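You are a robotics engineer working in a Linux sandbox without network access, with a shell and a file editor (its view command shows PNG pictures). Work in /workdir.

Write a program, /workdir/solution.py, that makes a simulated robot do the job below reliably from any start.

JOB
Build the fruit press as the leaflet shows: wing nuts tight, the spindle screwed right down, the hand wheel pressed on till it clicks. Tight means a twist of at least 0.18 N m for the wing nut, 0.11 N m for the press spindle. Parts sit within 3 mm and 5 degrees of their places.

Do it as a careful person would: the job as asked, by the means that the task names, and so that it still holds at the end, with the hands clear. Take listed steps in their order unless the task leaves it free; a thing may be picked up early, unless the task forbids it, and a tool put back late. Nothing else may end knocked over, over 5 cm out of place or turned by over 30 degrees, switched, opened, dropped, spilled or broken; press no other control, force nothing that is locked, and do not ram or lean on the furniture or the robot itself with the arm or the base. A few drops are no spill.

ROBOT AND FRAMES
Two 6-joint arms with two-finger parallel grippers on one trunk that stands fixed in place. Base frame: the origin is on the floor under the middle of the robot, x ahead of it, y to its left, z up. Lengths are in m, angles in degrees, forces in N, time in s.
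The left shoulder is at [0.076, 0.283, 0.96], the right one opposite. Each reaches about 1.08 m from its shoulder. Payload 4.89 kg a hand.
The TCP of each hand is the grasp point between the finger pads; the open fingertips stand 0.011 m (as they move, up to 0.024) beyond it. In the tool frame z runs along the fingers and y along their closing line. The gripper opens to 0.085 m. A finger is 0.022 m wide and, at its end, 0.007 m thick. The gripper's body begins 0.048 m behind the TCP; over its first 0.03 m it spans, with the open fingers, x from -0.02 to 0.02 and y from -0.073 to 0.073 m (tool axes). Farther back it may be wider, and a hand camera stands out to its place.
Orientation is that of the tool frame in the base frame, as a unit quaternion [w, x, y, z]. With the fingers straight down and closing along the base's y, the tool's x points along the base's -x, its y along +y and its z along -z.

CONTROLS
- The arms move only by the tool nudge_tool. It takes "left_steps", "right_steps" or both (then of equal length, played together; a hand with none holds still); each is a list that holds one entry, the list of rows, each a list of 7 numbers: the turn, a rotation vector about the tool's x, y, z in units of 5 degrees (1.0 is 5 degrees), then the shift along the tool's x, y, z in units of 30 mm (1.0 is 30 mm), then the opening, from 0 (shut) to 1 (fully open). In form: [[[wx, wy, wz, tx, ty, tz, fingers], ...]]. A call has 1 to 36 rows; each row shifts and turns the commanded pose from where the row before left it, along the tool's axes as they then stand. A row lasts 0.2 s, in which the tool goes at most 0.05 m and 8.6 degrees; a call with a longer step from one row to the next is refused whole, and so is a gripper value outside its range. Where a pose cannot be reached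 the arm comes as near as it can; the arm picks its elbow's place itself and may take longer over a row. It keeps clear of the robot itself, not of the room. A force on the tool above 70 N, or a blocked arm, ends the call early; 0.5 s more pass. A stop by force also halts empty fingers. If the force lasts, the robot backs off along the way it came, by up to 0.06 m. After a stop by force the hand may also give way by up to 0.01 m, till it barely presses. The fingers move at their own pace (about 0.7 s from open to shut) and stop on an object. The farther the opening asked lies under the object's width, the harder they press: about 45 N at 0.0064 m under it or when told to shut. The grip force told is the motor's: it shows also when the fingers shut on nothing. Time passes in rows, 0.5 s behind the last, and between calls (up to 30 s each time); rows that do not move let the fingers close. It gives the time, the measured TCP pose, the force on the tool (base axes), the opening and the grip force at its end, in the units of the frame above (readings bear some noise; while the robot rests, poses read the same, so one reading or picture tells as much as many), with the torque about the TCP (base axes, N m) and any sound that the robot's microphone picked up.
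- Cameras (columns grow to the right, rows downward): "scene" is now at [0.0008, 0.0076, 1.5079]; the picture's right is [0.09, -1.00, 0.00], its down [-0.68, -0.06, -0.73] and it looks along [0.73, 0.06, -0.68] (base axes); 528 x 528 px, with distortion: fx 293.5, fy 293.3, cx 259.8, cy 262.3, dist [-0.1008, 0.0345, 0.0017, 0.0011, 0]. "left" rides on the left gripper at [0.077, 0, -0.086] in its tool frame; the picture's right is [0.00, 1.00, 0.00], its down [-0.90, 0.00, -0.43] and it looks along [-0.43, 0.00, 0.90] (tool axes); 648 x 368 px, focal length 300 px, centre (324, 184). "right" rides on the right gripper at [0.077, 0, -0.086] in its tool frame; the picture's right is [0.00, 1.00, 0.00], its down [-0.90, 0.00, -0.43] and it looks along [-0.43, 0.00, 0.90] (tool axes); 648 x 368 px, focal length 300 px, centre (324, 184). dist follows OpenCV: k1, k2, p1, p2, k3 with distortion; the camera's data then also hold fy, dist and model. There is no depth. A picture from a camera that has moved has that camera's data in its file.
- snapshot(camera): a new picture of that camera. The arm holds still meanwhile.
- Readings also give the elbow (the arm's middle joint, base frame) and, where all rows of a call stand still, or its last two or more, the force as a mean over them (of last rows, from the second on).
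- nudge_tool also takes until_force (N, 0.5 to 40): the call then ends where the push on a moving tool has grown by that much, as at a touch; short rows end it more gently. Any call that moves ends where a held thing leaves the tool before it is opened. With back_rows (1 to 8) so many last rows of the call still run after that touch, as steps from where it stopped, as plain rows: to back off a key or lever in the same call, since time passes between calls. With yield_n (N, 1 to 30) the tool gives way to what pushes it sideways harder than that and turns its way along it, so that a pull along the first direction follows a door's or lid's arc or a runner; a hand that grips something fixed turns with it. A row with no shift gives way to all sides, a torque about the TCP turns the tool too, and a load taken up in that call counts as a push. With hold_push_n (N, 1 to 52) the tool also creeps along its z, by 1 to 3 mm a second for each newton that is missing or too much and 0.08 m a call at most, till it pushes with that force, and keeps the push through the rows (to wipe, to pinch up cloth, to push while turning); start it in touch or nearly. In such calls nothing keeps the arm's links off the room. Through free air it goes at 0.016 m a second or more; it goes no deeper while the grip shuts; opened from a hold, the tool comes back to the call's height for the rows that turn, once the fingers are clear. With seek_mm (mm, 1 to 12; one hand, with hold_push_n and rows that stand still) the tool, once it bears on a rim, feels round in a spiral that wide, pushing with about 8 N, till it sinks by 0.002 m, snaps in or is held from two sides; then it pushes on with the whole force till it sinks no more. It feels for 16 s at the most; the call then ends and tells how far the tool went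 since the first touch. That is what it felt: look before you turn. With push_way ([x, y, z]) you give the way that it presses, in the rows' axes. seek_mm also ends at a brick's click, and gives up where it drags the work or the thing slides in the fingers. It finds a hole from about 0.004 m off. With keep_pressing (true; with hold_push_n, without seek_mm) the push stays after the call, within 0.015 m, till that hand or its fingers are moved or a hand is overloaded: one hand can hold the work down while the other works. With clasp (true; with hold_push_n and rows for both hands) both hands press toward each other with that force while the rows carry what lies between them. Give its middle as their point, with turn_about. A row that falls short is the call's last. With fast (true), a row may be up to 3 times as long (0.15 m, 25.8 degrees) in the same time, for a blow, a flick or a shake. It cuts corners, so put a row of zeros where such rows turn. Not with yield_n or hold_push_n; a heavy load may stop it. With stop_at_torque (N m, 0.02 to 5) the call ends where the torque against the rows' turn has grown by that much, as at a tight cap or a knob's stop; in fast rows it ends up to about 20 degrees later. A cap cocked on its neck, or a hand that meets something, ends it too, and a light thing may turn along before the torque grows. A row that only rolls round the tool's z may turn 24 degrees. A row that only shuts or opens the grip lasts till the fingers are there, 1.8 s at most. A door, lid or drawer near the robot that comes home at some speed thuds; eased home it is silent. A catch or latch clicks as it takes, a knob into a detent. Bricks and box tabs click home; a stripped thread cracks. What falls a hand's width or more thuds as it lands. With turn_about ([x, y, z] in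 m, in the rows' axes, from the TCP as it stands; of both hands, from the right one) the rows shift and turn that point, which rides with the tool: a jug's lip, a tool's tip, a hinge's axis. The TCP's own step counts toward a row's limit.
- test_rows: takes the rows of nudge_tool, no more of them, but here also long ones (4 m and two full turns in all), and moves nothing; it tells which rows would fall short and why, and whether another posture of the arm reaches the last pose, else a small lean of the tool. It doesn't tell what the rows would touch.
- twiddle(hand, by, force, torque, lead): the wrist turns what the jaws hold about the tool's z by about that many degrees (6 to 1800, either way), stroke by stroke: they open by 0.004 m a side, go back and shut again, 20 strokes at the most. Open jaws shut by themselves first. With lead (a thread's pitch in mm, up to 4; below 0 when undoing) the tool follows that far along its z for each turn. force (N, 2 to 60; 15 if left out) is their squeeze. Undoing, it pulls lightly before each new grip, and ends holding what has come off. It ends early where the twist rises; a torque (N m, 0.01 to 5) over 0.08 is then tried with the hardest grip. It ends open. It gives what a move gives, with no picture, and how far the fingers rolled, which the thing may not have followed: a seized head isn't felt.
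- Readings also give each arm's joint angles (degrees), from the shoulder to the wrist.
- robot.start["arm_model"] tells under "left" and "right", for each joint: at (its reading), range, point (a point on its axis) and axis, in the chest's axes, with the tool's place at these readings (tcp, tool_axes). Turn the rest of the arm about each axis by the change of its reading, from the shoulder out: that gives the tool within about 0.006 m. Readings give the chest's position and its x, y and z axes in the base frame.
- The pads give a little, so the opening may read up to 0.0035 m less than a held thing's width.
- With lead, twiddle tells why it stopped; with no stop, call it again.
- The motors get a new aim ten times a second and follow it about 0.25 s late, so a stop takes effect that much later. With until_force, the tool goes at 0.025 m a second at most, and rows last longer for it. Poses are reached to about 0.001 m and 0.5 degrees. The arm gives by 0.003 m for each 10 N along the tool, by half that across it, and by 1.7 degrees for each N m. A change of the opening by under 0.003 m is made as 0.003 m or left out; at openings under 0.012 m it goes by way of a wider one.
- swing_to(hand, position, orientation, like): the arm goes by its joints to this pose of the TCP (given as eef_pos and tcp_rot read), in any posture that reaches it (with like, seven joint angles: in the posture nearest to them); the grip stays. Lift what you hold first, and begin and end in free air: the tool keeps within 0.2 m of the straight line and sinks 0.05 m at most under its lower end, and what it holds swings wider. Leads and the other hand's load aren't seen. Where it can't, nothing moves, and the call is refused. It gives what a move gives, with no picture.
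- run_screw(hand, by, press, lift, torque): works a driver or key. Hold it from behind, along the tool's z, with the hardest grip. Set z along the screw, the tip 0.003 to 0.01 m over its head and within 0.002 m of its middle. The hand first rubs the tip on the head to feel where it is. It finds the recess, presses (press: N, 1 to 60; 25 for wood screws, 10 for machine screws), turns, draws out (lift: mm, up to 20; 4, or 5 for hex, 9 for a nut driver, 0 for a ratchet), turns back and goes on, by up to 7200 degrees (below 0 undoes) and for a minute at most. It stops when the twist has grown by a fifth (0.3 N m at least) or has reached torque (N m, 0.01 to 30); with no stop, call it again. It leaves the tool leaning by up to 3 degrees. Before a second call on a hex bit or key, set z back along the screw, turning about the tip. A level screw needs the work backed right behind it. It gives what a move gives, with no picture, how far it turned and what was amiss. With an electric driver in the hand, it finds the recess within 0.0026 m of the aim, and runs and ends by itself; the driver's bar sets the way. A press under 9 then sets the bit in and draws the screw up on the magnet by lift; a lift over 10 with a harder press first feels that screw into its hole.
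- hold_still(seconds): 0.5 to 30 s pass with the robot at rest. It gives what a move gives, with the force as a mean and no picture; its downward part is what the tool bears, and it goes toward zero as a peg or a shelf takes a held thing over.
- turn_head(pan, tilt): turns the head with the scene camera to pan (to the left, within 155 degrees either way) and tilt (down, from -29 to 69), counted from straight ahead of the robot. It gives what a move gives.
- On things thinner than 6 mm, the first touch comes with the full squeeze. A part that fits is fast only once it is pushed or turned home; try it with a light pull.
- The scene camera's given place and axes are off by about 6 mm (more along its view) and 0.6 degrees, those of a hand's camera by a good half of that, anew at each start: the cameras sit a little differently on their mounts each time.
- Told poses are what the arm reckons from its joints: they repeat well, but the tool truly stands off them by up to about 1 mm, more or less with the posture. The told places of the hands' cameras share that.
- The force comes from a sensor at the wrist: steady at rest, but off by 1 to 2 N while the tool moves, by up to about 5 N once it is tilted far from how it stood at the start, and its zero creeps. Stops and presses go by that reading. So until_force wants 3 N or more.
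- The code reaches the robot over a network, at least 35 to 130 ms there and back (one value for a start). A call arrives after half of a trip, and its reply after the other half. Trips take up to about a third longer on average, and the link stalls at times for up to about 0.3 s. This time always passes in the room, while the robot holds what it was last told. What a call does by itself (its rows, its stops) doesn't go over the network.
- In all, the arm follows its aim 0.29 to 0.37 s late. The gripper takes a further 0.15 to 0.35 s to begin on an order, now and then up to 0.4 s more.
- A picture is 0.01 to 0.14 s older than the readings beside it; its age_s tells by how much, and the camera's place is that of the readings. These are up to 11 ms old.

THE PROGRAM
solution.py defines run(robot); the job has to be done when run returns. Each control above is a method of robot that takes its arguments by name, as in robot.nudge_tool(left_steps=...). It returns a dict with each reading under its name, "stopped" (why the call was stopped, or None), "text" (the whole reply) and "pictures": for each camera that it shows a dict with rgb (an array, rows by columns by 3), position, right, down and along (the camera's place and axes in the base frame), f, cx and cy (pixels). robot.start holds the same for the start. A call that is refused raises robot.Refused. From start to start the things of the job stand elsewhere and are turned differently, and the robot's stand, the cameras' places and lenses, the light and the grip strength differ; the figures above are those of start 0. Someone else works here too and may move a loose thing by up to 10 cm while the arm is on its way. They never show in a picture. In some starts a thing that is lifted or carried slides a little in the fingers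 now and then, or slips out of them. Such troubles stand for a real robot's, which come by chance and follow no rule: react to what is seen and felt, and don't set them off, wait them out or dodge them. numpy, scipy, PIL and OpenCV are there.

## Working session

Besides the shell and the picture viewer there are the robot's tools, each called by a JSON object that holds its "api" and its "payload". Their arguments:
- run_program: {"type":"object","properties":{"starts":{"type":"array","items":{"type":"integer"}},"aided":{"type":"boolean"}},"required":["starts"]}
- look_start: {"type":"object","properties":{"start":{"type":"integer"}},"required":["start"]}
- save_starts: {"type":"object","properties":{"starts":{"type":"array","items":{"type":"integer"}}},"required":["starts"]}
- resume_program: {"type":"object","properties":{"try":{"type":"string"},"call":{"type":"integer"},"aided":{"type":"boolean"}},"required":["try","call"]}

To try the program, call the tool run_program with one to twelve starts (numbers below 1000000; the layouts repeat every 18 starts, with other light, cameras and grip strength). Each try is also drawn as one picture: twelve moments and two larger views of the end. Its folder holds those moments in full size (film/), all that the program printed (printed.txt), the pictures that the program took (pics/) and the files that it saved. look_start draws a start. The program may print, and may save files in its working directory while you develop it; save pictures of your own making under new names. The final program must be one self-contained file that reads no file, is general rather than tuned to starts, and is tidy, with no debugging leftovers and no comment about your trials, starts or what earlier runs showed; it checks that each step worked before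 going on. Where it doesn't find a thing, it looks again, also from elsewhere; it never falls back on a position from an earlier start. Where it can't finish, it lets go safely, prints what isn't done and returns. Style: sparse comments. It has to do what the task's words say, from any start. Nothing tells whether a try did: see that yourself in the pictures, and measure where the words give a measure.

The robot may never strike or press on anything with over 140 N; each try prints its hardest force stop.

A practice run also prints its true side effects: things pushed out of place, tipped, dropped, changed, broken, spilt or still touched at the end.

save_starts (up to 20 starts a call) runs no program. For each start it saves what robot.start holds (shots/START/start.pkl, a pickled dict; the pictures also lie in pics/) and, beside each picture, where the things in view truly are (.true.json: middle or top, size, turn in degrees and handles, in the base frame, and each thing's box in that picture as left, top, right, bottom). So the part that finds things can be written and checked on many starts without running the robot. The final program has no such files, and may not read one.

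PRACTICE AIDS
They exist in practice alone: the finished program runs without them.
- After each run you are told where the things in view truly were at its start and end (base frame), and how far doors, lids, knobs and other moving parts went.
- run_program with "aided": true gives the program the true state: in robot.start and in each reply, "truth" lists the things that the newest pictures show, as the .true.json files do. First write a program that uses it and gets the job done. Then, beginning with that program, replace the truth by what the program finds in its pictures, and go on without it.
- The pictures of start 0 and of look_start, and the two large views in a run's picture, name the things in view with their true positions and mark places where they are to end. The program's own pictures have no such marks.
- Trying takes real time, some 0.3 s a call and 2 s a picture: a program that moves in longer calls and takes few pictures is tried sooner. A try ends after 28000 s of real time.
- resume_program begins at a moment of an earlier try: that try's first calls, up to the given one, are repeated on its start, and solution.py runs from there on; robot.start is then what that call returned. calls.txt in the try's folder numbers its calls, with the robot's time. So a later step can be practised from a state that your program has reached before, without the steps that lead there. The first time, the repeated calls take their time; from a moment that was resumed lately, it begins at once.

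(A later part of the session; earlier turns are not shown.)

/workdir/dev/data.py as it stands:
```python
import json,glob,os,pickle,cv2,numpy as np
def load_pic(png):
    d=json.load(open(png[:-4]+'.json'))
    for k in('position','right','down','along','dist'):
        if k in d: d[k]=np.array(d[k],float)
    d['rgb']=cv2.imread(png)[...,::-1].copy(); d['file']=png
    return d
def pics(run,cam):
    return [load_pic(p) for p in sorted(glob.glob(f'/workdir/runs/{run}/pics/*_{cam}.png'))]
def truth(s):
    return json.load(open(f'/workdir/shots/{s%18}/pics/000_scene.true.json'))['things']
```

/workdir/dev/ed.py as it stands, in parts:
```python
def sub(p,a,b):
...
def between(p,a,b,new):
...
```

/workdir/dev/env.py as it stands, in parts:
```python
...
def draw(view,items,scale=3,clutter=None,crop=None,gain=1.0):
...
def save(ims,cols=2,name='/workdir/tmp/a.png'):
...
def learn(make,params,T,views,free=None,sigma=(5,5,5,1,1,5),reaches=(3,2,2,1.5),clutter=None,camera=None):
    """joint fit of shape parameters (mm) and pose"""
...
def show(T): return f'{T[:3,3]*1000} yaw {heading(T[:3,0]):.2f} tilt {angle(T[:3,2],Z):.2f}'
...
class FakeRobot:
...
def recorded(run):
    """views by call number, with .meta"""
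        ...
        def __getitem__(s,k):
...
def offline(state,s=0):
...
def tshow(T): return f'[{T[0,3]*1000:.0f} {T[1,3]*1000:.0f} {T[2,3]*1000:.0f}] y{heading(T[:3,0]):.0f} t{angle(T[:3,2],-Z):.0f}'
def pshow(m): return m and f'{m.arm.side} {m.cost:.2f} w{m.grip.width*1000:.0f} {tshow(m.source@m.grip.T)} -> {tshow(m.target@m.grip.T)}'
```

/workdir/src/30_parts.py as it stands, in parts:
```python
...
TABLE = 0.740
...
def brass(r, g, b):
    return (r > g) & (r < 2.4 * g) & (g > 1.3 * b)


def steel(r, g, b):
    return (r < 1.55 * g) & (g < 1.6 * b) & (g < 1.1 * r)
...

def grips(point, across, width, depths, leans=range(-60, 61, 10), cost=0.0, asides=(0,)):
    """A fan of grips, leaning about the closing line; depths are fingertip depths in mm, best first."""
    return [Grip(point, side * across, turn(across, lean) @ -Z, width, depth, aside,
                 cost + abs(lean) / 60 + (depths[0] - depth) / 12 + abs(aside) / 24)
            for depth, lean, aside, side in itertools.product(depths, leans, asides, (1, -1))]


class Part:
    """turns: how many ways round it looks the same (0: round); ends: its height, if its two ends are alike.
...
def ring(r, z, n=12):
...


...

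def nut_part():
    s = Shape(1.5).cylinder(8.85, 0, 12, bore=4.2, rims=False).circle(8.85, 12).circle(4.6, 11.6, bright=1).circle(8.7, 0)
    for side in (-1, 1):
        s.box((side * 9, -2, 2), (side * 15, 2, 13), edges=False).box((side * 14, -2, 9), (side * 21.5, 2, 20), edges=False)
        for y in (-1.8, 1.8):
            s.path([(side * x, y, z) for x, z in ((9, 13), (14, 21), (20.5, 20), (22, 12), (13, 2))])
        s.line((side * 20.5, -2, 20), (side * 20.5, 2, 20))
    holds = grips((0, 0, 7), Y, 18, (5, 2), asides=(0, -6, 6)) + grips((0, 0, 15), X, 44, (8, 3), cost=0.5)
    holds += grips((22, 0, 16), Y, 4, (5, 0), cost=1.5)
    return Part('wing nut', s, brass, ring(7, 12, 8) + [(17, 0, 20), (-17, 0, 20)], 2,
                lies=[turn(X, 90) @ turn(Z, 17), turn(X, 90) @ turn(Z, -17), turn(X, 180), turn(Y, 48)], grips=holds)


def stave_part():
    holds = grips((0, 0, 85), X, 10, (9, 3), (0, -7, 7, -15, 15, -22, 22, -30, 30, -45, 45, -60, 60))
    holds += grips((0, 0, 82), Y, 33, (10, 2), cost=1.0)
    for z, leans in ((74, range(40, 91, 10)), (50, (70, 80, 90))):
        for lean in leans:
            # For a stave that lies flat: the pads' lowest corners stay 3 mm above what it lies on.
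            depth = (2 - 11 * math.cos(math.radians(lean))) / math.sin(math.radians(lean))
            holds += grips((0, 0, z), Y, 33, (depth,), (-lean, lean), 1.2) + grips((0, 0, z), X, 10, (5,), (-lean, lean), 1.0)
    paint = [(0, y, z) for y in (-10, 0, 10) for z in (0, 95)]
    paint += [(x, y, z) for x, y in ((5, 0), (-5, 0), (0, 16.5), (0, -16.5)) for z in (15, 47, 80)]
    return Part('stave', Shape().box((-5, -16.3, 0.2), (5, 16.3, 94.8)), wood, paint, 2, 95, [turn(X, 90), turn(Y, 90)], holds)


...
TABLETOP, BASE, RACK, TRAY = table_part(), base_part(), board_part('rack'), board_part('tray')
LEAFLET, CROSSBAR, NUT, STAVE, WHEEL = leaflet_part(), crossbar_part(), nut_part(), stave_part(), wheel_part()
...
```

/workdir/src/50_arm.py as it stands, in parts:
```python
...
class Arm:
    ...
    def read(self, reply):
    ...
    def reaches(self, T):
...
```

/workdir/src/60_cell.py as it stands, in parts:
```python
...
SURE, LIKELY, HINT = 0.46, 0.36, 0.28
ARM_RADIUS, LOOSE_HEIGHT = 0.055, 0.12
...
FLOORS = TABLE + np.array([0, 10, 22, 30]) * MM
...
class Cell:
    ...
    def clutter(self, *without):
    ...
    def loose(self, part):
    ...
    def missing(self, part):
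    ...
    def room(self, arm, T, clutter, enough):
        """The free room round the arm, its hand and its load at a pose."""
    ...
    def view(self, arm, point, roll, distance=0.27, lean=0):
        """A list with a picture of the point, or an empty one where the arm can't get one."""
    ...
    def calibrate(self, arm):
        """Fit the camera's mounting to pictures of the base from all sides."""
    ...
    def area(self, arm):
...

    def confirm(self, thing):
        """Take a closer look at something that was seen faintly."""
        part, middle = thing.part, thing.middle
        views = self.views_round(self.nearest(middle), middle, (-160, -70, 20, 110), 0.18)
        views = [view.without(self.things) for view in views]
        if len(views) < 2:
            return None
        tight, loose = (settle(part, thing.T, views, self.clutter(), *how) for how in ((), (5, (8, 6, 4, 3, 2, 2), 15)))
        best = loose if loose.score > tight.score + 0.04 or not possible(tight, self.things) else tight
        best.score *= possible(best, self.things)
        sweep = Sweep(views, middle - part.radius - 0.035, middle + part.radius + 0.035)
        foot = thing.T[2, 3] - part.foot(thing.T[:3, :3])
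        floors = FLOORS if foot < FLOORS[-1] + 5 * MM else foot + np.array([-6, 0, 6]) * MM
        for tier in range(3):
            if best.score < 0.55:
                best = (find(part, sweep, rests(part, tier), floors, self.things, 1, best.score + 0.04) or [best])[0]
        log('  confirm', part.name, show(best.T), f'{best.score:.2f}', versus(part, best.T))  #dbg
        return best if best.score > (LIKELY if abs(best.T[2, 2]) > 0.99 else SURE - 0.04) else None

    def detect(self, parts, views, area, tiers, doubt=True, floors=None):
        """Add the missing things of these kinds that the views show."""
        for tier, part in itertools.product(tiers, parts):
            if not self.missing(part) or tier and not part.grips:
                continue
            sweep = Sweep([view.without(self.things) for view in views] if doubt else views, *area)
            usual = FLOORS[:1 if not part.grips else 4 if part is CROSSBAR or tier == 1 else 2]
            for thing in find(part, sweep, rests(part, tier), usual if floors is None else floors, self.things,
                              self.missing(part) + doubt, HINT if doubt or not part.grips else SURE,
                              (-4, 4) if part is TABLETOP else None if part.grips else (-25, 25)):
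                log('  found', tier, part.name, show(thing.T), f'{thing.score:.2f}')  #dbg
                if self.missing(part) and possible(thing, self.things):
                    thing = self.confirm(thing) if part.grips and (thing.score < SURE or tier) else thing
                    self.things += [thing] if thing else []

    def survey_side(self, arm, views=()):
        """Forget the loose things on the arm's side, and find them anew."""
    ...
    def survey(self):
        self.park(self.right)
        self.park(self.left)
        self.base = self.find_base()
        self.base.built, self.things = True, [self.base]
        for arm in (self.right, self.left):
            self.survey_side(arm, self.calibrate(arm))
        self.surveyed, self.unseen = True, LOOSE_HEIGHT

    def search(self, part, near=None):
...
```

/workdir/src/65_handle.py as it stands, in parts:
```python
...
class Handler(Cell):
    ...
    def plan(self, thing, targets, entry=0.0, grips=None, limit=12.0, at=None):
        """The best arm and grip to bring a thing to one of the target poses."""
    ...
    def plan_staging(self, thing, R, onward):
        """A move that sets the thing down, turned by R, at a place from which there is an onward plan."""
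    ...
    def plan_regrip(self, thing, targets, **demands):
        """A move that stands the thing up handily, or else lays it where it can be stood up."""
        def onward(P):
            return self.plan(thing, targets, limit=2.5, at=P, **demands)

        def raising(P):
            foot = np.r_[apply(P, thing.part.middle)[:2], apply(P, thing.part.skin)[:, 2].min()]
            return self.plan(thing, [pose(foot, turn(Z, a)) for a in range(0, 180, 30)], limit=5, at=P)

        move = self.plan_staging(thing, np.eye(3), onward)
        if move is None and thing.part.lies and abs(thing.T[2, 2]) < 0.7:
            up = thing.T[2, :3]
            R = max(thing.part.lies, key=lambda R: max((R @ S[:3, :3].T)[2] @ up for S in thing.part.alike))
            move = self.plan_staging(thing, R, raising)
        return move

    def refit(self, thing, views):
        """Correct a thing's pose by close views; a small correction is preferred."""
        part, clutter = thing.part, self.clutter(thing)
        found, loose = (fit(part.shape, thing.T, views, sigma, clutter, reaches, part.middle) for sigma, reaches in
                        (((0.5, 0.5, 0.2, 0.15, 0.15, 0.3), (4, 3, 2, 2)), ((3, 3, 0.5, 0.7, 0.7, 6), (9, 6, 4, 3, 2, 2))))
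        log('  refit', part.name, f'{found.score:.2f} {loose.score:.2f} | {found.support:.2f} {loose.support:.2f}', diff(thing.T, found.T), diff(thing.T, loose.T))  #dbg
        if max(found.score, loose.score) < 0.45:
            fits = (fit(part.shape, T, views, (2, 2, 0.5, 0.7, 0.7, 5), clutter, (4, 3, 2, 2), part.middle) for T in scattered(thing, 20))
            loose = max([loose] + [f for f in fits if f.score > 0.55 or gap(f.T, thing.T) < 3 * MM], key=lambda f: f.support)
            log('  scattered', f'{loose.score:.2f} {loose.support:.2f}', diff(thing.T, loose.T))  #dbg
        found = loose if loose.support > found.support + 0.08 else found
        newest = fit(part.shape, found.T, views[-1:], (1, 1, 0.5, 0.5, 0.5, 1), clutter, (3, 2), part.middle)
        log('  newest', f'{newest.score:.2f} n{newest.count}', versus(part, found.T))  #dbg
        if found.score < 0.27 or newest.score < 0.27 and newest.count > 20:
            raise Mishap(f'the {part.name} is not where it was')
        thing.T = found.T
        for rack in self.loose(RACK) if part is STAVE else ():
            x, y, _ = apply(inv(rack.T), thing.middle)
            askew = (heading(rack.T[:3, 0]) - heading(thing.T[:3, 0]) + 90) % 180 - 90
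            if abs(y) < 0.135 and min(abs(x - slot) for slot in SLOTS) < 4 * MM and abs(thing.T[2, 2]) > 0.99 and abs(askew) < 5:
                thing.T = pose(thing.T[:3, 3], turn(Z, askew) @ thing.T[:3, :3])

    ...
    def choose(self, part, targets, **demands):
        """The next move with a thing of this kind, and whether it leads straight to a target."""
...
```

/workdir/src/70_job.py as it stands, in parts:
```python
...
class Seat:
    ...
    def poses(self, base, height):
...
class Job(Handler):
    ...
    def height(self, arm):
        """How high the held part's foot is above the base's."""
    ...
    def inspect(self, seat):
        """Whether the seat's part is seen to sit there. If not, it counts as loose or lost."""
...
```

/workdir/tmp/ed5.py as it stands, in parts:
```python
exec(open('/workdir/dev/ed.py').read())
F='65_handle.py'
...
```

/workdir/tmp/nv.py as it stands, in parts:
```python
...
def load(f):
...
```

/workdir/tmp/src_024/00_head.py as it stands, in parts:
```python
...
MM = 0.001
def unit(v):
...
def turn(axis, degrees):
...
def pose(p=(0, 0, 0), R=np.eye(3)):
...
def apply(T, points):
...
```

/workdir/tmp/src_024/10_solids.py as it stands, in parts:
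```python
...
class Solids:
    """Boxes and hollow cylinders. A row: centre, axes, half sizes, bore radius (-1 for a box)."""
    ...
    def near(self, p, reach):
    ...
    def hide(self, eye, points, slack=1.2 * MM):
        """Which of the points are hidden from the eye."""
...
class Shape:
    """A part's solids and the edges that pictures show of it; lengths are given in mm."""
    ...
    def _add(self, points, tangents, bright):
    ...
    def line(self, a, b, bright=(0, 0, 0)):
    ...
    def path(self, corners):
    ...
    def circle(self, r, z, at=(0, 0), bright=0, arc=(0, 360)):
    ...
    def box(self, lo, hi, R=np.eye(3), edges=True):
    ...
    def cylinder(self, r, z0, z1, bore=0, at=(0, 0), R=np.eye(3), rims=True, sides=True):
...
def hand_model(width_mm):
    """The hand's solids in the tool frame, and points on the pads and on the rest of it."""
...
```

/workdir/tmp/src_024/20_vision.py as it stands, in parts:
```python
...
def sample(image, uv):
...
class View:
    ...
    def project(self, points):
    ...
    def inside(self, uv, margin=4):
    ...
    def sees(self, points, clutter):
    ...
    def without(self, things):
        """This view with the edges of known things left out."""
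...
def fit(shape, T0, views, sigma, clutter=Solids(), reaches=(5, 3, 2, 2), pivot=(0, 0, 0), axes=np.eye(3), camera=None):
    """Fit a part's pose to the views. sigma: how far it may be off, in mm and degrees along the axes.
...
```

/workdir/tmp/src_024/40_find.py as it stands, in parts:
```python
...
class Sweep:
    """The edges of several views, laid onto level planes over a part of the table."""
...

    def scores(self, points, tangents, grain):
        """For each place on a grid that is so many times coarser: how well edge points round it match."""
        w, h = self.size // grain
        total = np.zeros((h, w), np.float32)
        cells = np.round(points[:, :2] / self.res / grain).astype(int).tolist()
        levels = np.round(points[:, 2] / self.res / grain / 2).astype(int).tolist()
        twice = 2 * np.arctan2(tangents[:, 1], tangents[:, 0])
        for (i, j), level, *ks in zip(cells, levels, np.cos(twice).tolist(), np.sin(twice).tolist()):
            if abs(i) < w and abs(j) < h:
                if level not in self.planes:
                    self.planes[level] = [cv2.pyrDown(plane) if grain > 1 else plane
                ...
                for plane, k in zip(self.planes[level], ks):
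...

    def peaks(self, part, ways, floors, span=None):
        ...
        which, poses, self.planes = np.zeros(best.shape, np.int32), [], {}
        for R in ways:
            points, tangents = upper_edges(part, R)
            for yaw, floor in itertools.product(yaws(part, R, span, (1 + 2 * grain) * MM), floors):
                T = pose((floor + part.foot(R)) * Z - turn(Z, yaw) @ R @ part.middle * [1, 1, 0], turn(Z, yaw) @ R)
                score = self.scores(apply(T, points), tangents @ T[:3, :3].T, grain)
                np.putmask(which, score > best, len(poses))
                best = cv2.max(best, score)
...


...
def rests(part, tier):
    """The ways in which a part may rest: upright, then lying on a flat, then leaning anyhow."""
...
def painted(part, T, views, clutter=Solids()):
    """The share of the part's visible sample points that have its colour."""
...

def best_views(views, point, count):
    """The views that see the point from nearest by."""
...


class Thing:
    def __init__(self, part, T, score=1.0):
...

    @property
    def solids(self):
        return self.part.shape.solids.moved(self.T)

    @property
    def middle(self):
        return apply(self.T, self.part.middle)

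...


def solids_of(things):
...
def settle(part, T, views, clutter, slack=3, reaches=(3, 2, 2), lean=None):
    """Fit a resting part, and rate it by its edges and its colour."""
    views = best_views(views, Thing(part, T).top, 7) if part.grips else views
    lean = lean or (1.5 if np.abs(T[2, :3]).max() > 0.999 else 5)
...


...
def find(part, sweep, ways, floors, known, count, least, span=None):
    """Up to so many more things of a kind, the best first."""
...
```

View /workdir/tmp/a.png

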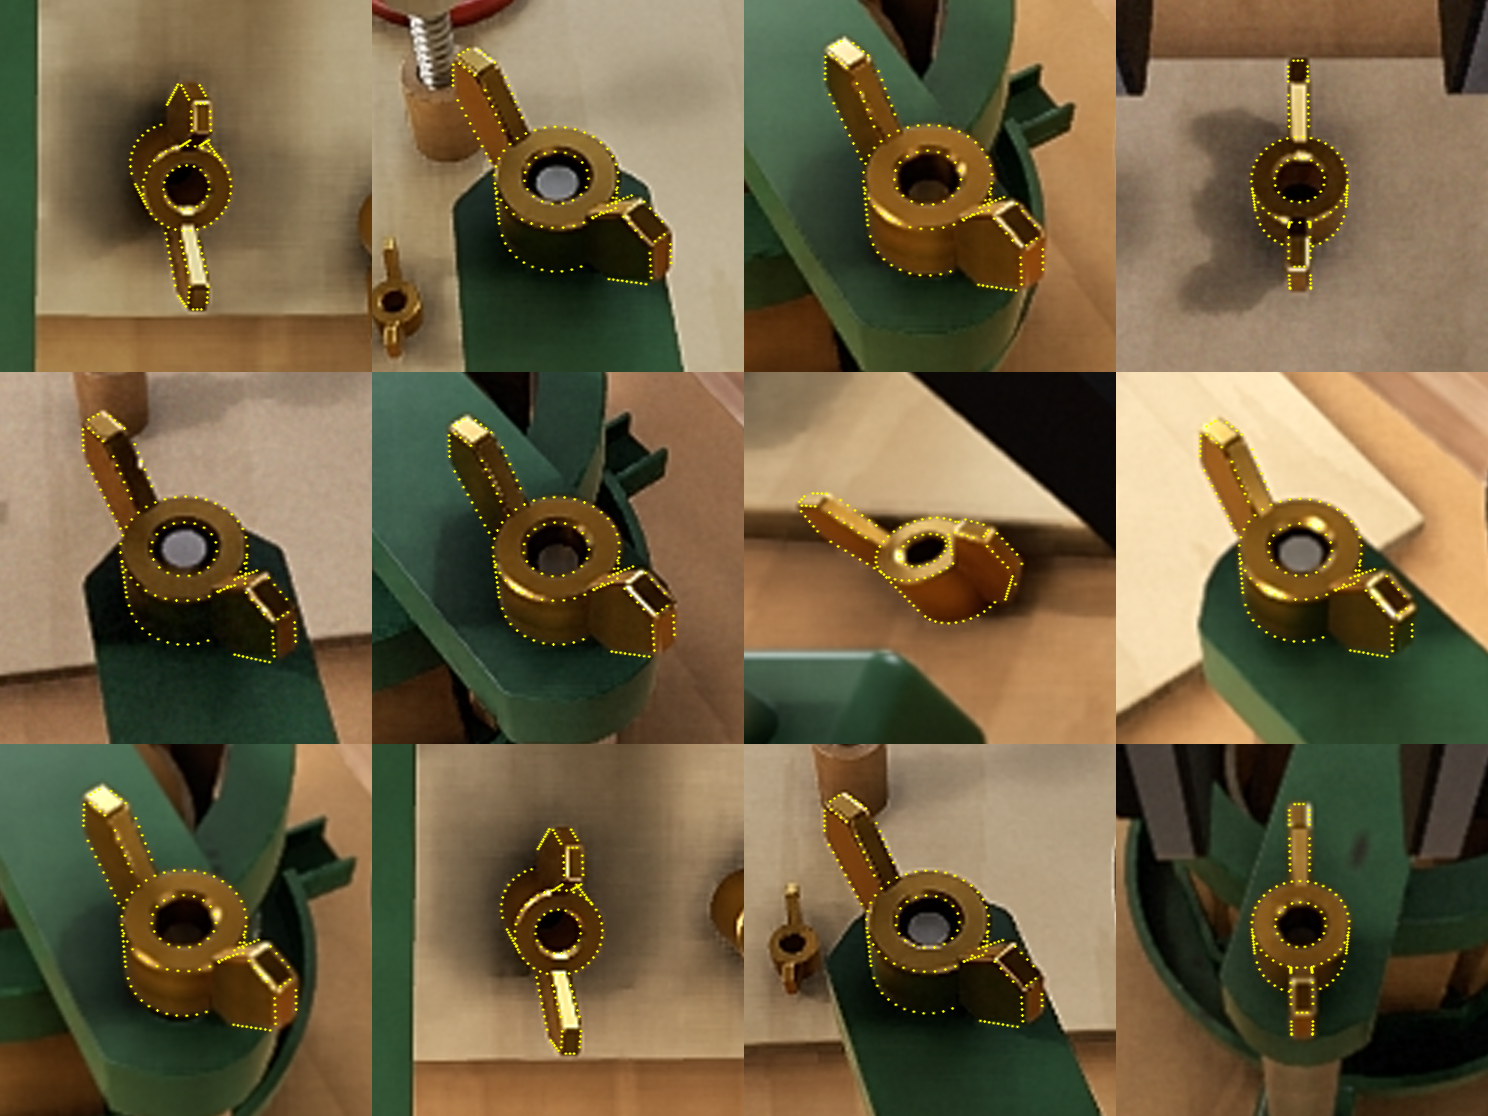

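```bash
cd /workdir; cat > tmp/n4.py <<'E'
exec(open('/workdir/dev/env.py').read())
def make(x1=9,z1=13,x2=15,z2=20.5,x3=20.5,z3=20,x4=21.5,z4=12,x5=13.5,z5=2,z6=1.5,y=1.8,r=8.85,r0=8.7,h=12,b=4.6):
    s=Shape(1.5); n=s.step
    s.cylinder(8.6,0.2,11.8,bore=4.2,rims=False,sides=False); s.outlines.append((np.zeros(2),r*MM,np.linspace(1.5,10.5,8)*MM))
    def circ(rr,z,bright=0):
        a=np.radians((np.arange(30)+.5)*12); out=np.c_[np.cos(a),np.sin(a),0*a]; s._add(out*rr+[0,0,z],np.cross(Z,out),out*bright)
    circ(r,h); circ(b,11.6,1); circ(r0,0); circ(b,0.2,1)
    for k in (-1,1):
        R=turn(Y,k*41)
        s.box((-5.5*k+k*3,-1.6,10),(k*8,1.6,26),R,edges=False)
        P=[(x1,z1),(x2,z2),(x3,z3),(x4,z4),(x5,z5),(9,z6)]
        for yy in (-y,y):
            for (a,b_),m in zip(zip(P,P[1:]),(6,3,5,8,3)):
                A=np.array([k*a[0],yy,a[1]]);B=np.array([k*b_[0],yy,b_[1]]); s._add(A+np.linspace(.15,.85,m)[:,None]*(B-A),unit(B-A),(0,0,0))
    return s
import inspect
p0={k:v.default for k,v in inspect.signature(make).parameters.items()}
ims=[]
for run,T,hi in (('026_start11',pose([.8113,-.0487,.7459],turn(Z,92.04)@turn(Y,37)),700),('026_start9',None,700),('026_start16',None,700)):
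    R=recorded(run); c=offline(f'runs/{run}/state_survey.pkl',int(run.split('start')[1]))
    if T is None and run.endswith('9'): T=[t for t in c.loose(NUT) if abs(t.T[2,2])<.5][0].T
    p=T[:3,3] if T is not None else np.array([.805,-.015,.752])
    ks=[k for k in R if dict.__getitem__(R,k)['side']=='right' and not dict.__getitem__(R,k)['held']]
    ks=sorted(ks,key=lambda k:np.linalg.norm(dict.__getitem__(R,k)['told'][:3,3]-p)); V=[]; dirs=[]
    for k in ks:
        v=R[k]; d=unit(v.T[:3,3]-p)
        if v.sees(np.array([p+.01*Z]),solids_of([t for t in v.things if t.part is not NUT]))[0] and all(d@e<.99 for e in dirs):
            v.fingers+=solids_of([t for t in v.things if t.part not in (NUT,TABLETOP)]).near(p,.2); V.append(v); dirs.append(d)
        if len(V)==14: break
    if T is None:
        T=max((fit(NUT.shape,pose([.805,-.0153,.7441],turn(Z,142.9)@turn(turn(Z,a)@X,27)),V,(4,4,3,10,10,8),reaches=(5,3,2,2),pivot=NUT.middle) for a in range(0,360,30)),key=lambda f:f.score).T
    print(run,'old',fit(NUT.shape,T,V,(2,2,2,3,3,3)).score,'new',fit(make(),T,V,(2,2,2,3,3,3)).score)
    P,f=learn(make,p0,T,V,sigma=(1,1,1,3,3,3)); print(P,f.score,show(f.T),f.T[2,:3]); pickle.dump(f.T,open(f'tmp/nut_{run}.pkl','wb'))
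    ims+=[draw(v,[(make(**P),f.T)],6,crop=(apply(f.T,NUT.middle),31)) for v in V[:4]]
save(ims,4)
E
python tmp/n4.py
```

```text
026_start11 old 0.4888101910498467 new 0.46767908292268934
{'x1': 8.67, 'z1': 13.26, 'x2': 14.33, 'z2': 20.52, 'x3': 21.14, 'z3': 21.01, 'x4': 21.48, 'z4': 12.26, 'x5': 14.08, 'z5': 4.63, 'z6': 3.76, 'y': 1.93, 'r': 8.12, 'r0': 7.08, 'h': 13.88, 'b': 4.2} 0.541151784880035 [811.5816 -49.1094 745.5419] yaw 91.56 tilt 36.49 [-0.5907 -0.0691  0.804 ]
026_start9 old 0.39809628131983193 new 0.3811986680658853
{'x1': 8.5, 'z1': 13.41, 'x2': 14.75, 'z2': 20.51, 'x3': 21.16, 'z3': 20.18, 'x4': 21.38, 'z4': 12.8, 'x5': 14.47, 'z5': 1.84, 'z6': 1.19, 'y': 0.0, 'r': 7.73, 'r0': 7.2, 'h': 12.25, 'b': 7.19} 0.46587341305295615 [810.9321 -52.2956 748.4525] yaw -170.69 tilt 86.63 [0.2954 0.9536 0.0588]
026_start16 old 0.43924248197572663 new 0.44735314678476357
{'x1': 9.52, 'z1': 12.61, 'x2': 14.95, 'z2': 20.68, 'x3': 21.35, 'z3': 20.34, 'x4': 21.79, 'z4': 13.68, 'x5': 13.67, 'z5': 1.95, 'z6': -1.41, 'y': 1.86, 'r': 8.19, 'r0': 8.02, 'h': 13.32, 'b': 3.86} 0.5250009770481285 [805.8263 -16.5582 744.1017] yaw 145.67 tilt 32.90 [-0.3218  0.4377  0.8396]
```

View /workdir/tmp/a.png

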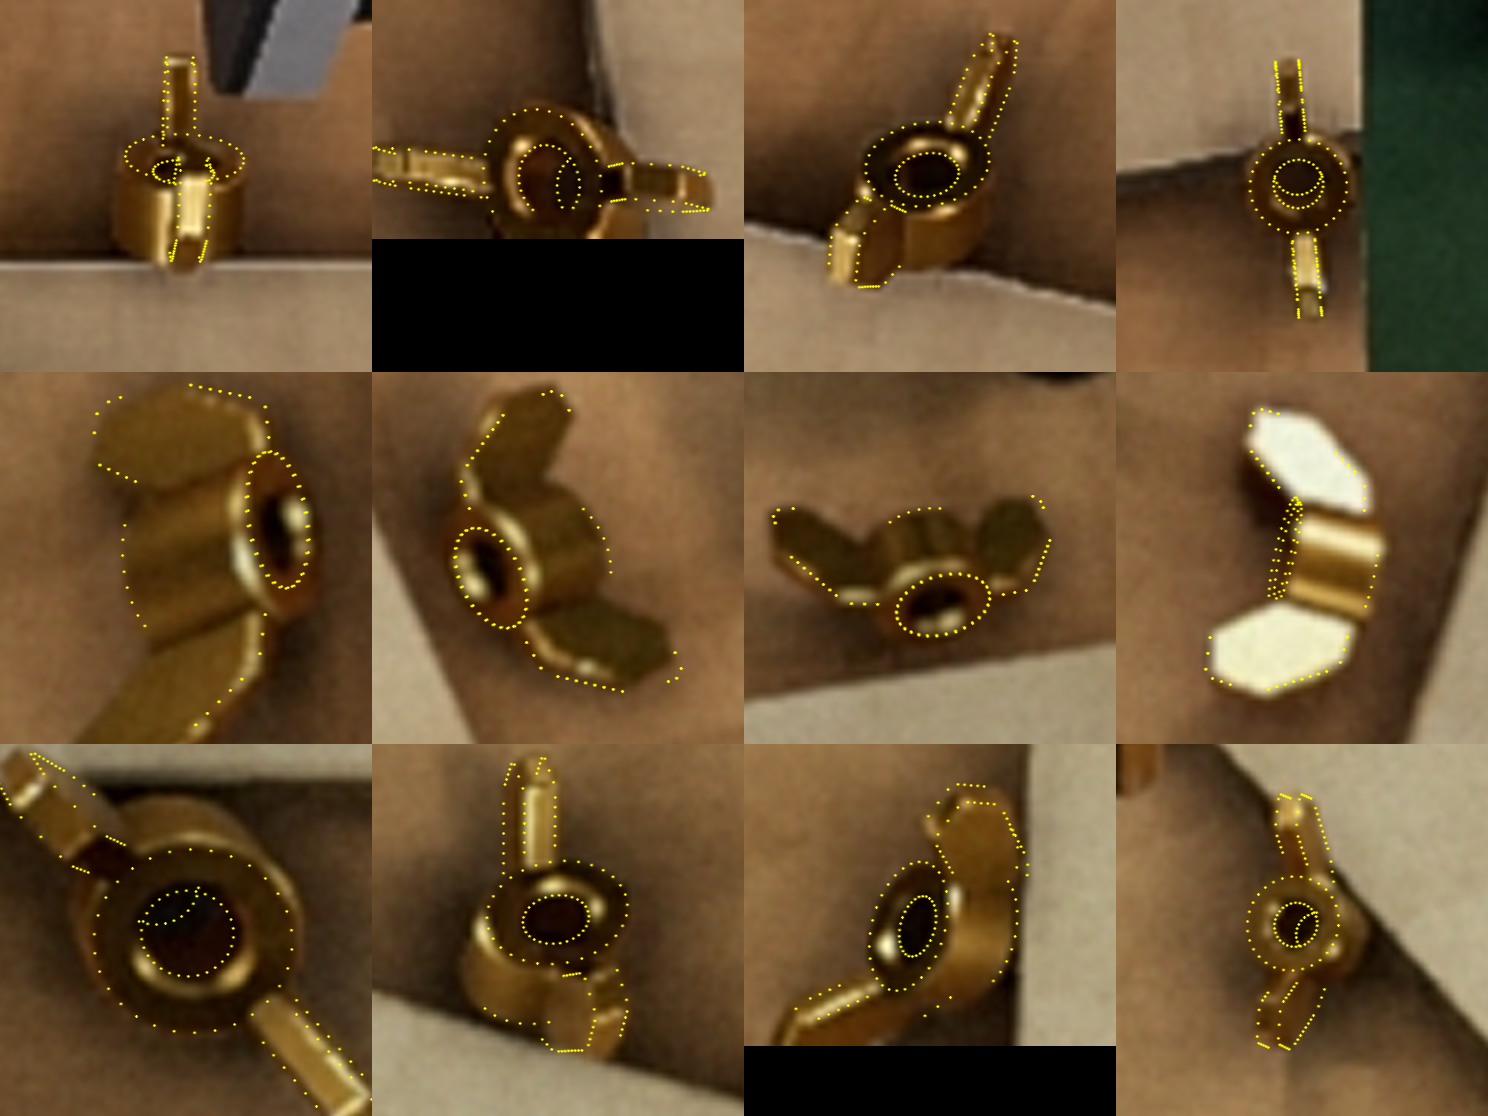

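```bash
cd /workdir; cp -r src tmp/src_026; cat > tmp/e1.py <<'E'
exec(open('/workdir/dev/ed.py').read())
f='src/30_parts.py'
sub(f,"(g > 1.3 * b)\n\n\ndef steel","(g > 1.8 * b)\n\n\ndef steel")
sub(f,"cost=0.0, asides=(0,)):","cost=0.0, asides=(0,), down=-Z):")
sub(f,"turn(across, lean) @ -Z, width","turn(across, lean) @ down, width")
between(f,"def nut_part():","def stave_part():",'''def nut_part():
    s = Shape(1.5).cylinder(8.85, 0, 12, bore=4.2, rims=False).circle(8.85, 12).circle(8.7, 0)
    s.circle(4.6, 11.6, bright=1).circle(4.6, 0.3, bright=1)
    for side in (-1, 1):
        s.box((0, -1.9, 9), (side * 9.7, 1.9, 23), turn(Y, side * 36), False)
        s.box((side * 15, -1.9, 13), (side * 21.2, 1.9, 20.2), edges=False).line((side * 21, -2, 20.3), (side * 21, 2, 20.3))
        for y in (-1.8, 1.8):
            s.path([(side * x, y, z) for x, z in ((9, 13), (14.5, 20.7), (21, 20.3), (21.7, 12.6), (13.7, 1.9), (9, 1.3))])
    holds = grips((0, 0, 7), Y, 18, (5, 2), asides=(0, -6, 6)) + grips((22, 0, 16), Y, 4, (5, 0), cost=1.5)
    for down in (-Z, Z):
        holds += grips((0, 0, 16.5), X, 43, (8, 5), range(-75, 76, 15), 0.5, (0, -6, 6), down)
    # For a nut on its side: the pad between the wings keeps clear of them or meets both alike.
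    for down, (lean, depth, aside) in itertools.product((-Y, Y), ((0, 6, 0), (0, 4, 0), (15, 4.5, 1), (30, 4, 3), (45, 5, 6))):
        holds += grips((0, 0, 7), Z, 14.3, (depth,), {-lean, lean}, 1.0, {-aside, aside}, down)
    paint = ring(7, 12, 6) + ring(7, 0, 4) + ring(8.85, 6, 6) + [(x, y, 13) for x in (-16, 16) for y in (-1.9, 1.9)]
    lies = [turn(X, 90) @ turn(Z, roll) for roll in (0, -17, 17)] + [turn(X, 180), turn(Y, 36)]
    return Part('wing nut', s, brass, paint, 2, lies=lies, grips=holds)


''')
f='src/40_find.py'
sub(f,'''    def scores(self, points''','''    def tinted(self, colour, height, grain):
        """Where on the grid several views show a spot of this colour at about this height."""
        w, h = self.size // grain
        points = np.dstack([*np.meshgrid(np.arange(w), np.arange(h)), np.zeros((h, w))]) * self.res * grain + [*self.lo, height]
        seen = [(view.inside(uv), sample(view.rgb, uv)) for view in self.views for uv in [view.project(points)]]
        share = sum(inside & colour(*np.float32(cv2.split(rgb))) for inside, rgb in seen) / (sum(inside for inside, _ in seen) + 1)
        size = round(12 * MM / self.res / grain) | 1
        return cv2.dilate(np.clip(cv2.blur(np.float32(share), (size, size)) * 3 - 0.3, 0.1, 1), np.ones((size, size)))

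    def scores(self, points''')
sub(f,'''        for R in ways:
            points, tangents''','''        masks = {floor: self.tinted(part.colour, floor + 10 * MM, grain) if part is NUT else 1 for floor in floors}
        for R in ways:
            points, tangents''')
sub(f,"tangents @ T[:3, :3].T, grain)\n","tangents @ T[:3, :3].T, grain) * masks[floor]\n")
f='src/60_cell.py'
sub(f,'''        for arm in (self.right, self.left):
            self.survey_side(arm, self.calibrate(arm))
        self.surveyed, self.unseen = True, LOOSE_HEIGHT
''','''        views = {arm: self.calibrate(arm) for arm in self.arms}
        self.unseen = LOOSE_HEIGHT
        for arm in (self.right, self.left):
            self.survey_side(arm, views[arm])
        self.surveyed = True
''')
E
cat dev/ed.py; python tmp/e1.py
cat > tmp/n1.py <<'E'
exec(open('/workdir/dev/env.py').read())
print(len(NUT.grips),len(NUT.shape.edges))
for run in sys.argv[1:]:
    s=int(run.split('start')[1]); R=recorded(run); c=offline(f'runs/{run}/state_survey.pkl',s); nuts=c.loose(NUT)
    c.things=[t for t in c.things if t.part is not NUT]
    ks=[k for k in R if dict.__getitem__(R,k)['side']=='right'][:17]
    V=[R[k] for k in ks]; print(run)
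    for tier in range(3):
        if not c.missing(NUT): break
        t0=time.time(); sw=Sweep([v.without(c.things) for v in V],*c.area(c.right))
        F=find(NUT,sw,rests(NUT,tier),FLOORS[:4 if tier==1 else 2],c.things,c.missing(NUT)+1,HINT)
        for t in F:
            print('  ',tier,show(t.T),f'{t.score:.2f} paint {painted(NUT,t.T,best_views(V,t.top,7),c.clutter()):.2f}  {time.time()-t0:.0f}s')
            if t.score>SURE and tier==0: c.things.append(t)
E
python tmp/n1.py 026_start11 026_start16 026_start9 023_start1 026_start12 026_start10
```

```text
def sub(p,a,b):
    p='/workdir/src/'+p if '/' not in p else p
    s=open(p).read(); assert s.count(a)==1,(p,a,s.count(a)); open(p,'w').write(s.replace(a,b))
def between(p,a,b,new):
    p='/workdir/src/'+p if '/' not in p else p
    s=open(p).read(); i=s.index(a); j=s.index(b,i); open(p,'w').write(s[:i]+new+s[j:])
528 225
026_start11
   0 [778.6363 -93.2965 749.2466] yaw 98.61 tilt 0.82 0.58 paint 0.91  3s
   1 [811.2022 -48.8645 746.1004] yaw 92.08 tilt 37.59 0.52 paint 0.89  13s
   2 [810.1894 -49.1937 746.5826] yaw -81.15 tilt 38.82 0.47 paint 0.89  12s
026_start16
   0 [869.6952 -50.8471 750.2253] yaw 97.21 tilt 0.64 0.53 paint 0.96  3s
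   0 [805.4175 -15.9435 744.3681] yaw 145.22 tilt 31.18 0.46 paint 0.90  3s
026_start9
   0 [ 857.7062 -120.9791  750.6024] yaw 85.62 tilt 0.77 0.42 paint 0.83  3s
   1 [810.9225 -52.6341 749.5722] yaw -172.67 tilt 91.25 0.42 paint 0.92  13s
   2 [810.9662 -52.5595 749.6452] yaw -172.58 tilt 91.41 0.42 paint 0.92  11s
023_start1
   0 [809.5729 -26.8155 750.1431] yaw 108.37 tilt 0.24 0.51 paint 0.68  3s
   0 [757.5911  63.5916 739.9641] yaw 173.71 tilt 0.70 0.44 paint 0.71  3s
   1 [763.7258  63.8722 742.9655] yaw 171.49 tilt 32.00 0.35 paint 0.71  11s
   2 [757.9548  64.8146 740.1389] yaw -11.40 tilt 8.15 0.40 paint 0.68  10s
026_start12
   0 [783.0097 -58.4844 738.655 ] yaw -179.42 tilt 1.54 0.48 paint 0.83  3s
   0 [ 814.4434 -102.4987  750.3694] yaw 90.53 tilt 0.76 0.45 paint 0.84  3s
026_start10
   0 [848.7745 -38.8388 750.3204] yaw 83.65 tilt 1.31 0.50 paint 0.86  3s
   0 [891.3228 -35.88   750.4392] yaw 98.32 tilt 0.21 0.46 paint 0.88  3s
```

```bash
cd /workdir; cat > tmp/e2.py <<'E'
exec(open('/workdir/dev/ed.py').read())
f='src/40_find.py'
between(f,"def best_views(","class Thing:",'''def best_views(views, point, count, clutter=Solids()):
    """The views that see the point from nearest by, those with a free line of sight first."""
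    seeing = [v for v in views if v.sees(point[None], Solids())[0] and v.inside(v.project(point), 15)]
    return sorted(seeing, key=lambda v: np.linalg.norm(v.T[:3, 3] - point) + 0.2 * clutter.hide(v.T[:3, 3], point[None])[0])[:count]


''')
sub(f,"Thing(part, T).top, 7) if","Thing(part, T).top, 7, clutter) if")
sub(f,'''    @property
    def top(self):''','''    @property
    def upright(self):
        """The cosine of its lean."""
        return abs(self.T[2, 2]) if self.part.ends else self.T[2, 2]

    @property
    def top(self):''')
f='src/60_cell.py'
sub(f,"def confirm(self, thing):","def confirm(self, thing, earlier=()):")
sub(f,'''        views = [view.without(self.things) for view in views]
        if len(views) < 2:''','''        views = [view.without(self.things) for view in views + best_views(earlier, thing.top, 2, self.clutter())]
        if len(views) < 2:''')
sub(f,"(LIKELY if abs(best.T[2, 2]) > 0.99 else SURE - 0.04)","(LIKELY if best.upright > 0.99 or part is NUT else SURE - 0.04)")
sub(f,"self.confirm(thing) if part.grips and (thing.score < SURE or tier) else thing","self.confirm(thing, views) if part.grips and (thing.score < SURE or thing.upright < 0.99) else thing")
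f='src/65_handle.py'
between(f,"        move = self.plan_staging(thing, np.eye(3), onward)","    def refit(",'''        move = self.plan_staging(thing, np.eye(3), onward)
        lies = sorted(thing.part.lies, key=lambda R: -max((R @ S[:3, :3].T)[2] @ thing.T[2, :3] for S in thing.part.alike))
        for R in lies if thing.upright < 0.7 else ():
            move = move or raising(pose(self.base.T[:3, 3] + [-0.15, 0, 0], R)) and self.plan_staging(thing, R, raising)
        return move

''')
E
grep -n "abs(thing.T\[2, 2\])\|abs(best.T\[2, 2\])" src/*.py
```

```text
src/60_cell.py:197:        return best if best.score > (LIKELY if abs(best.T[2, 2]) > 0.99 else SURE - 0.04) else None
src/65_handle.py:135:        if move is None and thing.part.lies and abs(thing.T[2, 2]) < 0.7:
src/65_handle.py:160:            if abs(y) < 0.135 and min(abs(x - slot) for slot in SLOTS) < 4 * MM and abs(thing.T[2, 2]) > 0.99 and abs(askew) < 5:
src/65_handle.py:402:        move = self.plan_drag(thing) if thing.part is STAVE and abs(thing.T[2, 2]) < 0.3 else None
src/65_handle.py:420:        things = sorted(self.loose(part), key=lambda thing: (abs(thing.T[2, 2]) < 0.8, gap(thing.T, targets[0])))
src/65_handle.py:424:            if abs(thing.T[2, 2]) > 0.8:
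```

```bash
cd /workdir; python - <<'E'
s=open('tmp/e2.py').read()
i=s.index("between(f,\"        move = self.plan_staging(thing, np.eye(3), onward)\"")
s=s[:i]+'''between(f,"        move = self.plan_staging(thing, np.eye(3), onward)","    def refit(",\'\'\'        part, move = thing.part, self.plan_staging(thing, np.eye(3), onward)
        if move is None and part.lies and thing.upright < 0.7:
            R = max(part.lies[:1 if part is NUT else None], key=lambda R: max(R[2] @ S[:3, :3].T @ thing.T[2, :3] for S in part.alike))
            move = self.plan_staging(thing, R, raising)
        return move

\'\'\')
sub(f,"if (R @ grip.T[:3, 2])[2] < -0.4 or R[2, 2] < 0.9]","if any(R[2] @ (S @ grip.T)[:3, 2] < -0.4 for S in thing.part.alike)]")
sub(f,"abs(thing.T[2, 2]) > 0.99 and","thing.upright > 0.99 and")
sub(f,"abs(thing.T[2, 2]) < 0.3 else","thing.upright < 0.3 else")
sub(f,"(abs(thing.T[2, 2]) < 0.8, gap","(thing.upright < 0.75, gap")
sub(f,"if abs(thing.T[2, 2]) > 0.8:","if thing.upright > 0.75:")
'''
open('tmp/e2.py','w').write(s)
E
python tmp/e2.py; cat > tmp/n5.py <<'E'
exec(open('/workdir/dev/env.py').read())
def chain(c,seat,verbose=True):
    part=seat.part; out=[]
    for k in range(5):
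        t0=time.time(); plan,direct=c.choose(part,seat.poses(c.base.T,seat.rest),entry=seat.mouth-seat.rest,grips=seat.grips)
        out.append(f'{pshow(plan)} {time.time()-t0:.0f}s')
        if verbose: print('    ',direct,out[-1],flush=True)
        if plan is None or direct: return direct,out
        plan.thing.T=plan.target; c.busy=plan.arm
    return False,out
if __name__=='__main__':
  for run in ('026_start11','026_start16','026_start9'):
    c=offline(f'runs/{run}/state_16.pkl',int(run.split('start')[1])); T=pickle.load(open(f'tmp/nut_{run}.pkl','rb'))
    c.things=[t for t in c.things if t.part is not NUT]+[Thing(NUT,T)]
    for seat in c.seats[16:18]:
        c.things[-1].T=T; print(run); chain(c,seat)
E
python tmp/n5.py
```

```text
026_start11
     False right 3.61 w18 [809 -41 774] y-85 t5 -> [729 -109 778] y-150 t40 4s
     True right 0.27 w18 [738 -104 779] y-150 t0 -> [773 13 952] y-165 t0 0s
026_start11
     True right 2.30 w18 [809 -40 771] y-85 t5 -> [766 225 948] y-150 t40 1s
026_start16
     False left 2.98 w4 [827 -11 782] y-39 t28 -> [711 -48 785] y180 t10 2s
     True left 0.28 w18 [736 -48 779] y180 t0 -> [786 69 952] y165 t0 0s
026_start16
     False left 2.38 w4 [827 -11 782] y-39 t28 -> [711 -48 785] y180 t10 2s
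     True left 0.28 w18 [736 -48 779] y180 t0 -> [786 285 952] y180 t0 0s
026_start9
     False None 0s
026_start9
     False None 0s
```

```bash
cd /workdir; cat > tmp/n6.py <<'E'
exec(open('/workdir/dev/env.py').read())
run='026_start9'
c=offline(f'runs/{run}/state_16.pkl',9); T=pickle.load(open(f'tmp/nut_{run}.pkl','rb'))
print([show(t.T) for t in c.loose(NUT)])
for T in (T,pose([.8109,-.0526,.7489],turn(Z,-172)@turn(X,90)@turn(Z,17))):
  c.things=[t for t in c.things if t.part is not NUT]+[Thing(NUT,T)]; th=c.things[-1]; print(T[2,:3])
  out=[]
  for g in NUT.grips:
    if abs(g.width-.0143)>1e-4: continue
    G=T@g.T
    if G[2,2]>-.4: continue
    _,pads,rest=hand_model(23); _,pads2,_=hand_model(14)
    r=[(o.part.name,round(min(o.solids.room(apply(G,pads),.01),o.solids.room(apply(G,pads2),.01))*1000,1),round(o.solids.room(apply(G,rest),.01)*1000,1)) for o in c.things if o is not th]
    out.append((tshow(G),[x for x in r if min(x[1:])<4],round((apply(G,pads2)[:,2].min()-TABLE)*1000,1),[a.reaches(G) for a in c.arms]))
  for o in out[::2]: print(*o)
E
python tmp/n6.py | sed 's/np.float64//g'
```

```text
['[ 857.7378 -121.7281  750.3676] yaw 86.47 tilt 0.74', '[809.8909 -53.2126 744.4347] yaw -172.35 tilt 90.09']
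[0.2954 0.9536 0.0588]
[815 -46 766] y-171 t18 [('base', (10.0), (-5.8)), ('tray', (-3.6), 10.0), ('spacer tube', 10.0, (-2.3)), ('crossbar', 10.0, (0.9))] -1.0 [False, True]
[816 -46 768] y-171 t18 [('base', (10.0), (-5.7)), ('tray', (-2.1), 10.0), ('spacer tube', 10.0, (-2.1)), ('crossbar', 10.0, (0.9))] 0.9 [False, True]
[810 -47 769] y-172 t4 [('base', (10.0), (2.8)), ('tray', (-1.0), 10.0), ('spacer tube', 10.0, (2.1))] 3.1 [True, True]
[812 -46 769] y-172 t4 [('base', (10.0), (0.8)), ('tray', (-0.8), 10.0), ('spacer tube', 10.0, (0.1))] 3.1 [True, True]
[820 -45 766] y-170 t32 [('base', (9.1), (-8.4)), ('tray', (-3.7), 10.0), ('spacer tube', 10.0, (-2.3))] -1.1 [False, False]
[821 -45 765] y-170 t32 [('base', (8.7), (-8.9)), ('tray', (-3.4), 10.0), ('spacer tube', (10.0), (-2.2))] -2.2 [False, False]
[803 -48 768] y-172 t13 [('tray', (-2.2), 10.0)] 1.0 [True, True]
[809 -47 769] y-172 t13 [('tray', (-0.8), 10.0)] 2.3 [True, True]
[823 -44 765] y-168 t47 [('base', (8.0), (-9.7)), ('tray', (-3.8), 10.0), ('spacer tube', (10.0), (-2.1))] -0.6 [False, False]
[827 -44 761] y-168 t47 [('base', (7.6), (-10.2)), ('tray', (-3.7), (7.0)), ('spacer tube', 10.0, (-2.3))] -5.0 [False, False]
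[806 -47 769] y-174 t28 [('tray', (-1.6), 10.0)] 1.3 [True, True]
[796 -48 763] y-174 t28 [('tray', (-4.5), 10.0)] -4.3 [True, True]
[830 -43 753] y-165 t62 [('base', (7.9), (-9.3)), ('table', (1.2), 10.0), ('tray', (-3.5), (-3.5))] -9.3 [False, False]
[824 -44 763] y-165 t62 [('base', (7.9), (-9.1)), ('tray', (-2.8), (3.1)), ('spacer tube', 10.0, (-1.7))] 1.3 [False, False]
[0.2924 0.9563 0.    ]
[815 -45 767] y-172 t17 [('base', (9.2), (-5.6)), ('tray', (-2.5), 10.0), ('spacer tube', (10.0), (-2.3)), ('crossbar', 10.0, (-4.9))] -0.1 [False, True]
[816 -45 768] y-172 t17 [('base', (9.1), (-6.1)), ('tray', (-1.0), 10.0), ('spacer tube', (10.0), (-2.3)), ('crossbar', 10.0, (-3.3))] 1.9 [False, True]
[810 -46 769] y-172 t2 [('base', (10.0), (3.1)), ('tray', (-1.5), 10.0), ('spacer tube', 10.0, (3.0)), ('crossbar', 10.0, (-0.2))] 4.1 [True, True]
[812 -45 769] y-172 t2 [('base', (10.0), (1.1)), ('tray', (-1.2), 10.0), ('spacer tube', 10.0, (1.2)), ('crossbar', 10.0, (-0.5))] 4.0 [True, True]
[820 -44 766] y-172 t32 [('base', (8.0), (-10.2)), ('tray', (-2.5), 10.0), ('spacer tube', (10.0), (-2.3))] -0.2 [False, False]
[821 -44 765] y-172 t32 [('base', (7.7), (-10.1)), ('tray', (-3.5), 10.0), ('spacer tube', (10.0), (-2.3))] -1.3 [False, False]
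[802 -47 768] y-172 t13 [('tray', (-1.7), 10.0)] 1.8 [True, True]
[808 -46 770] y-172 t13 [('tray', (-0.9), 10.0)] 3.2 [True, True]
[823 -44 765] y-172 t47 [('base', (7.2), (-8.5)), ('tray', (-2.3), 10.0), ('spacer tube', (10.0), (-2.2))] 0.3 [False, False]
[827 -43 761] y-172 t47 [('base', (7.1), (-8.5)), ('tray', (-3.9), (8.7)), ('spacer tube', 10.0, (-2.3))] -4.1 [False, False]
[806 -46 769] y-172 t28 [('tray', (-0.4), 10.0)] 2.1 [True, True]
[796 -48 763] y-172 t28 [('tray', (-4.2), 10.0)] -3.5 [True, True]
[830 -43 753] y-172 t62 [('base', (7.7), (-10.1)), ('table', (2.2), 10.0), ('tray', (-4.6), (-0.8))] -8.5 [False, False]
[824 -44 763] y-172 t62 [('base', (7.5), (-9.2)), ('tray', (-1.3), (4.8)), ('spacer tube', 10.0, (-1.5))] 2.1 [False, False]
```

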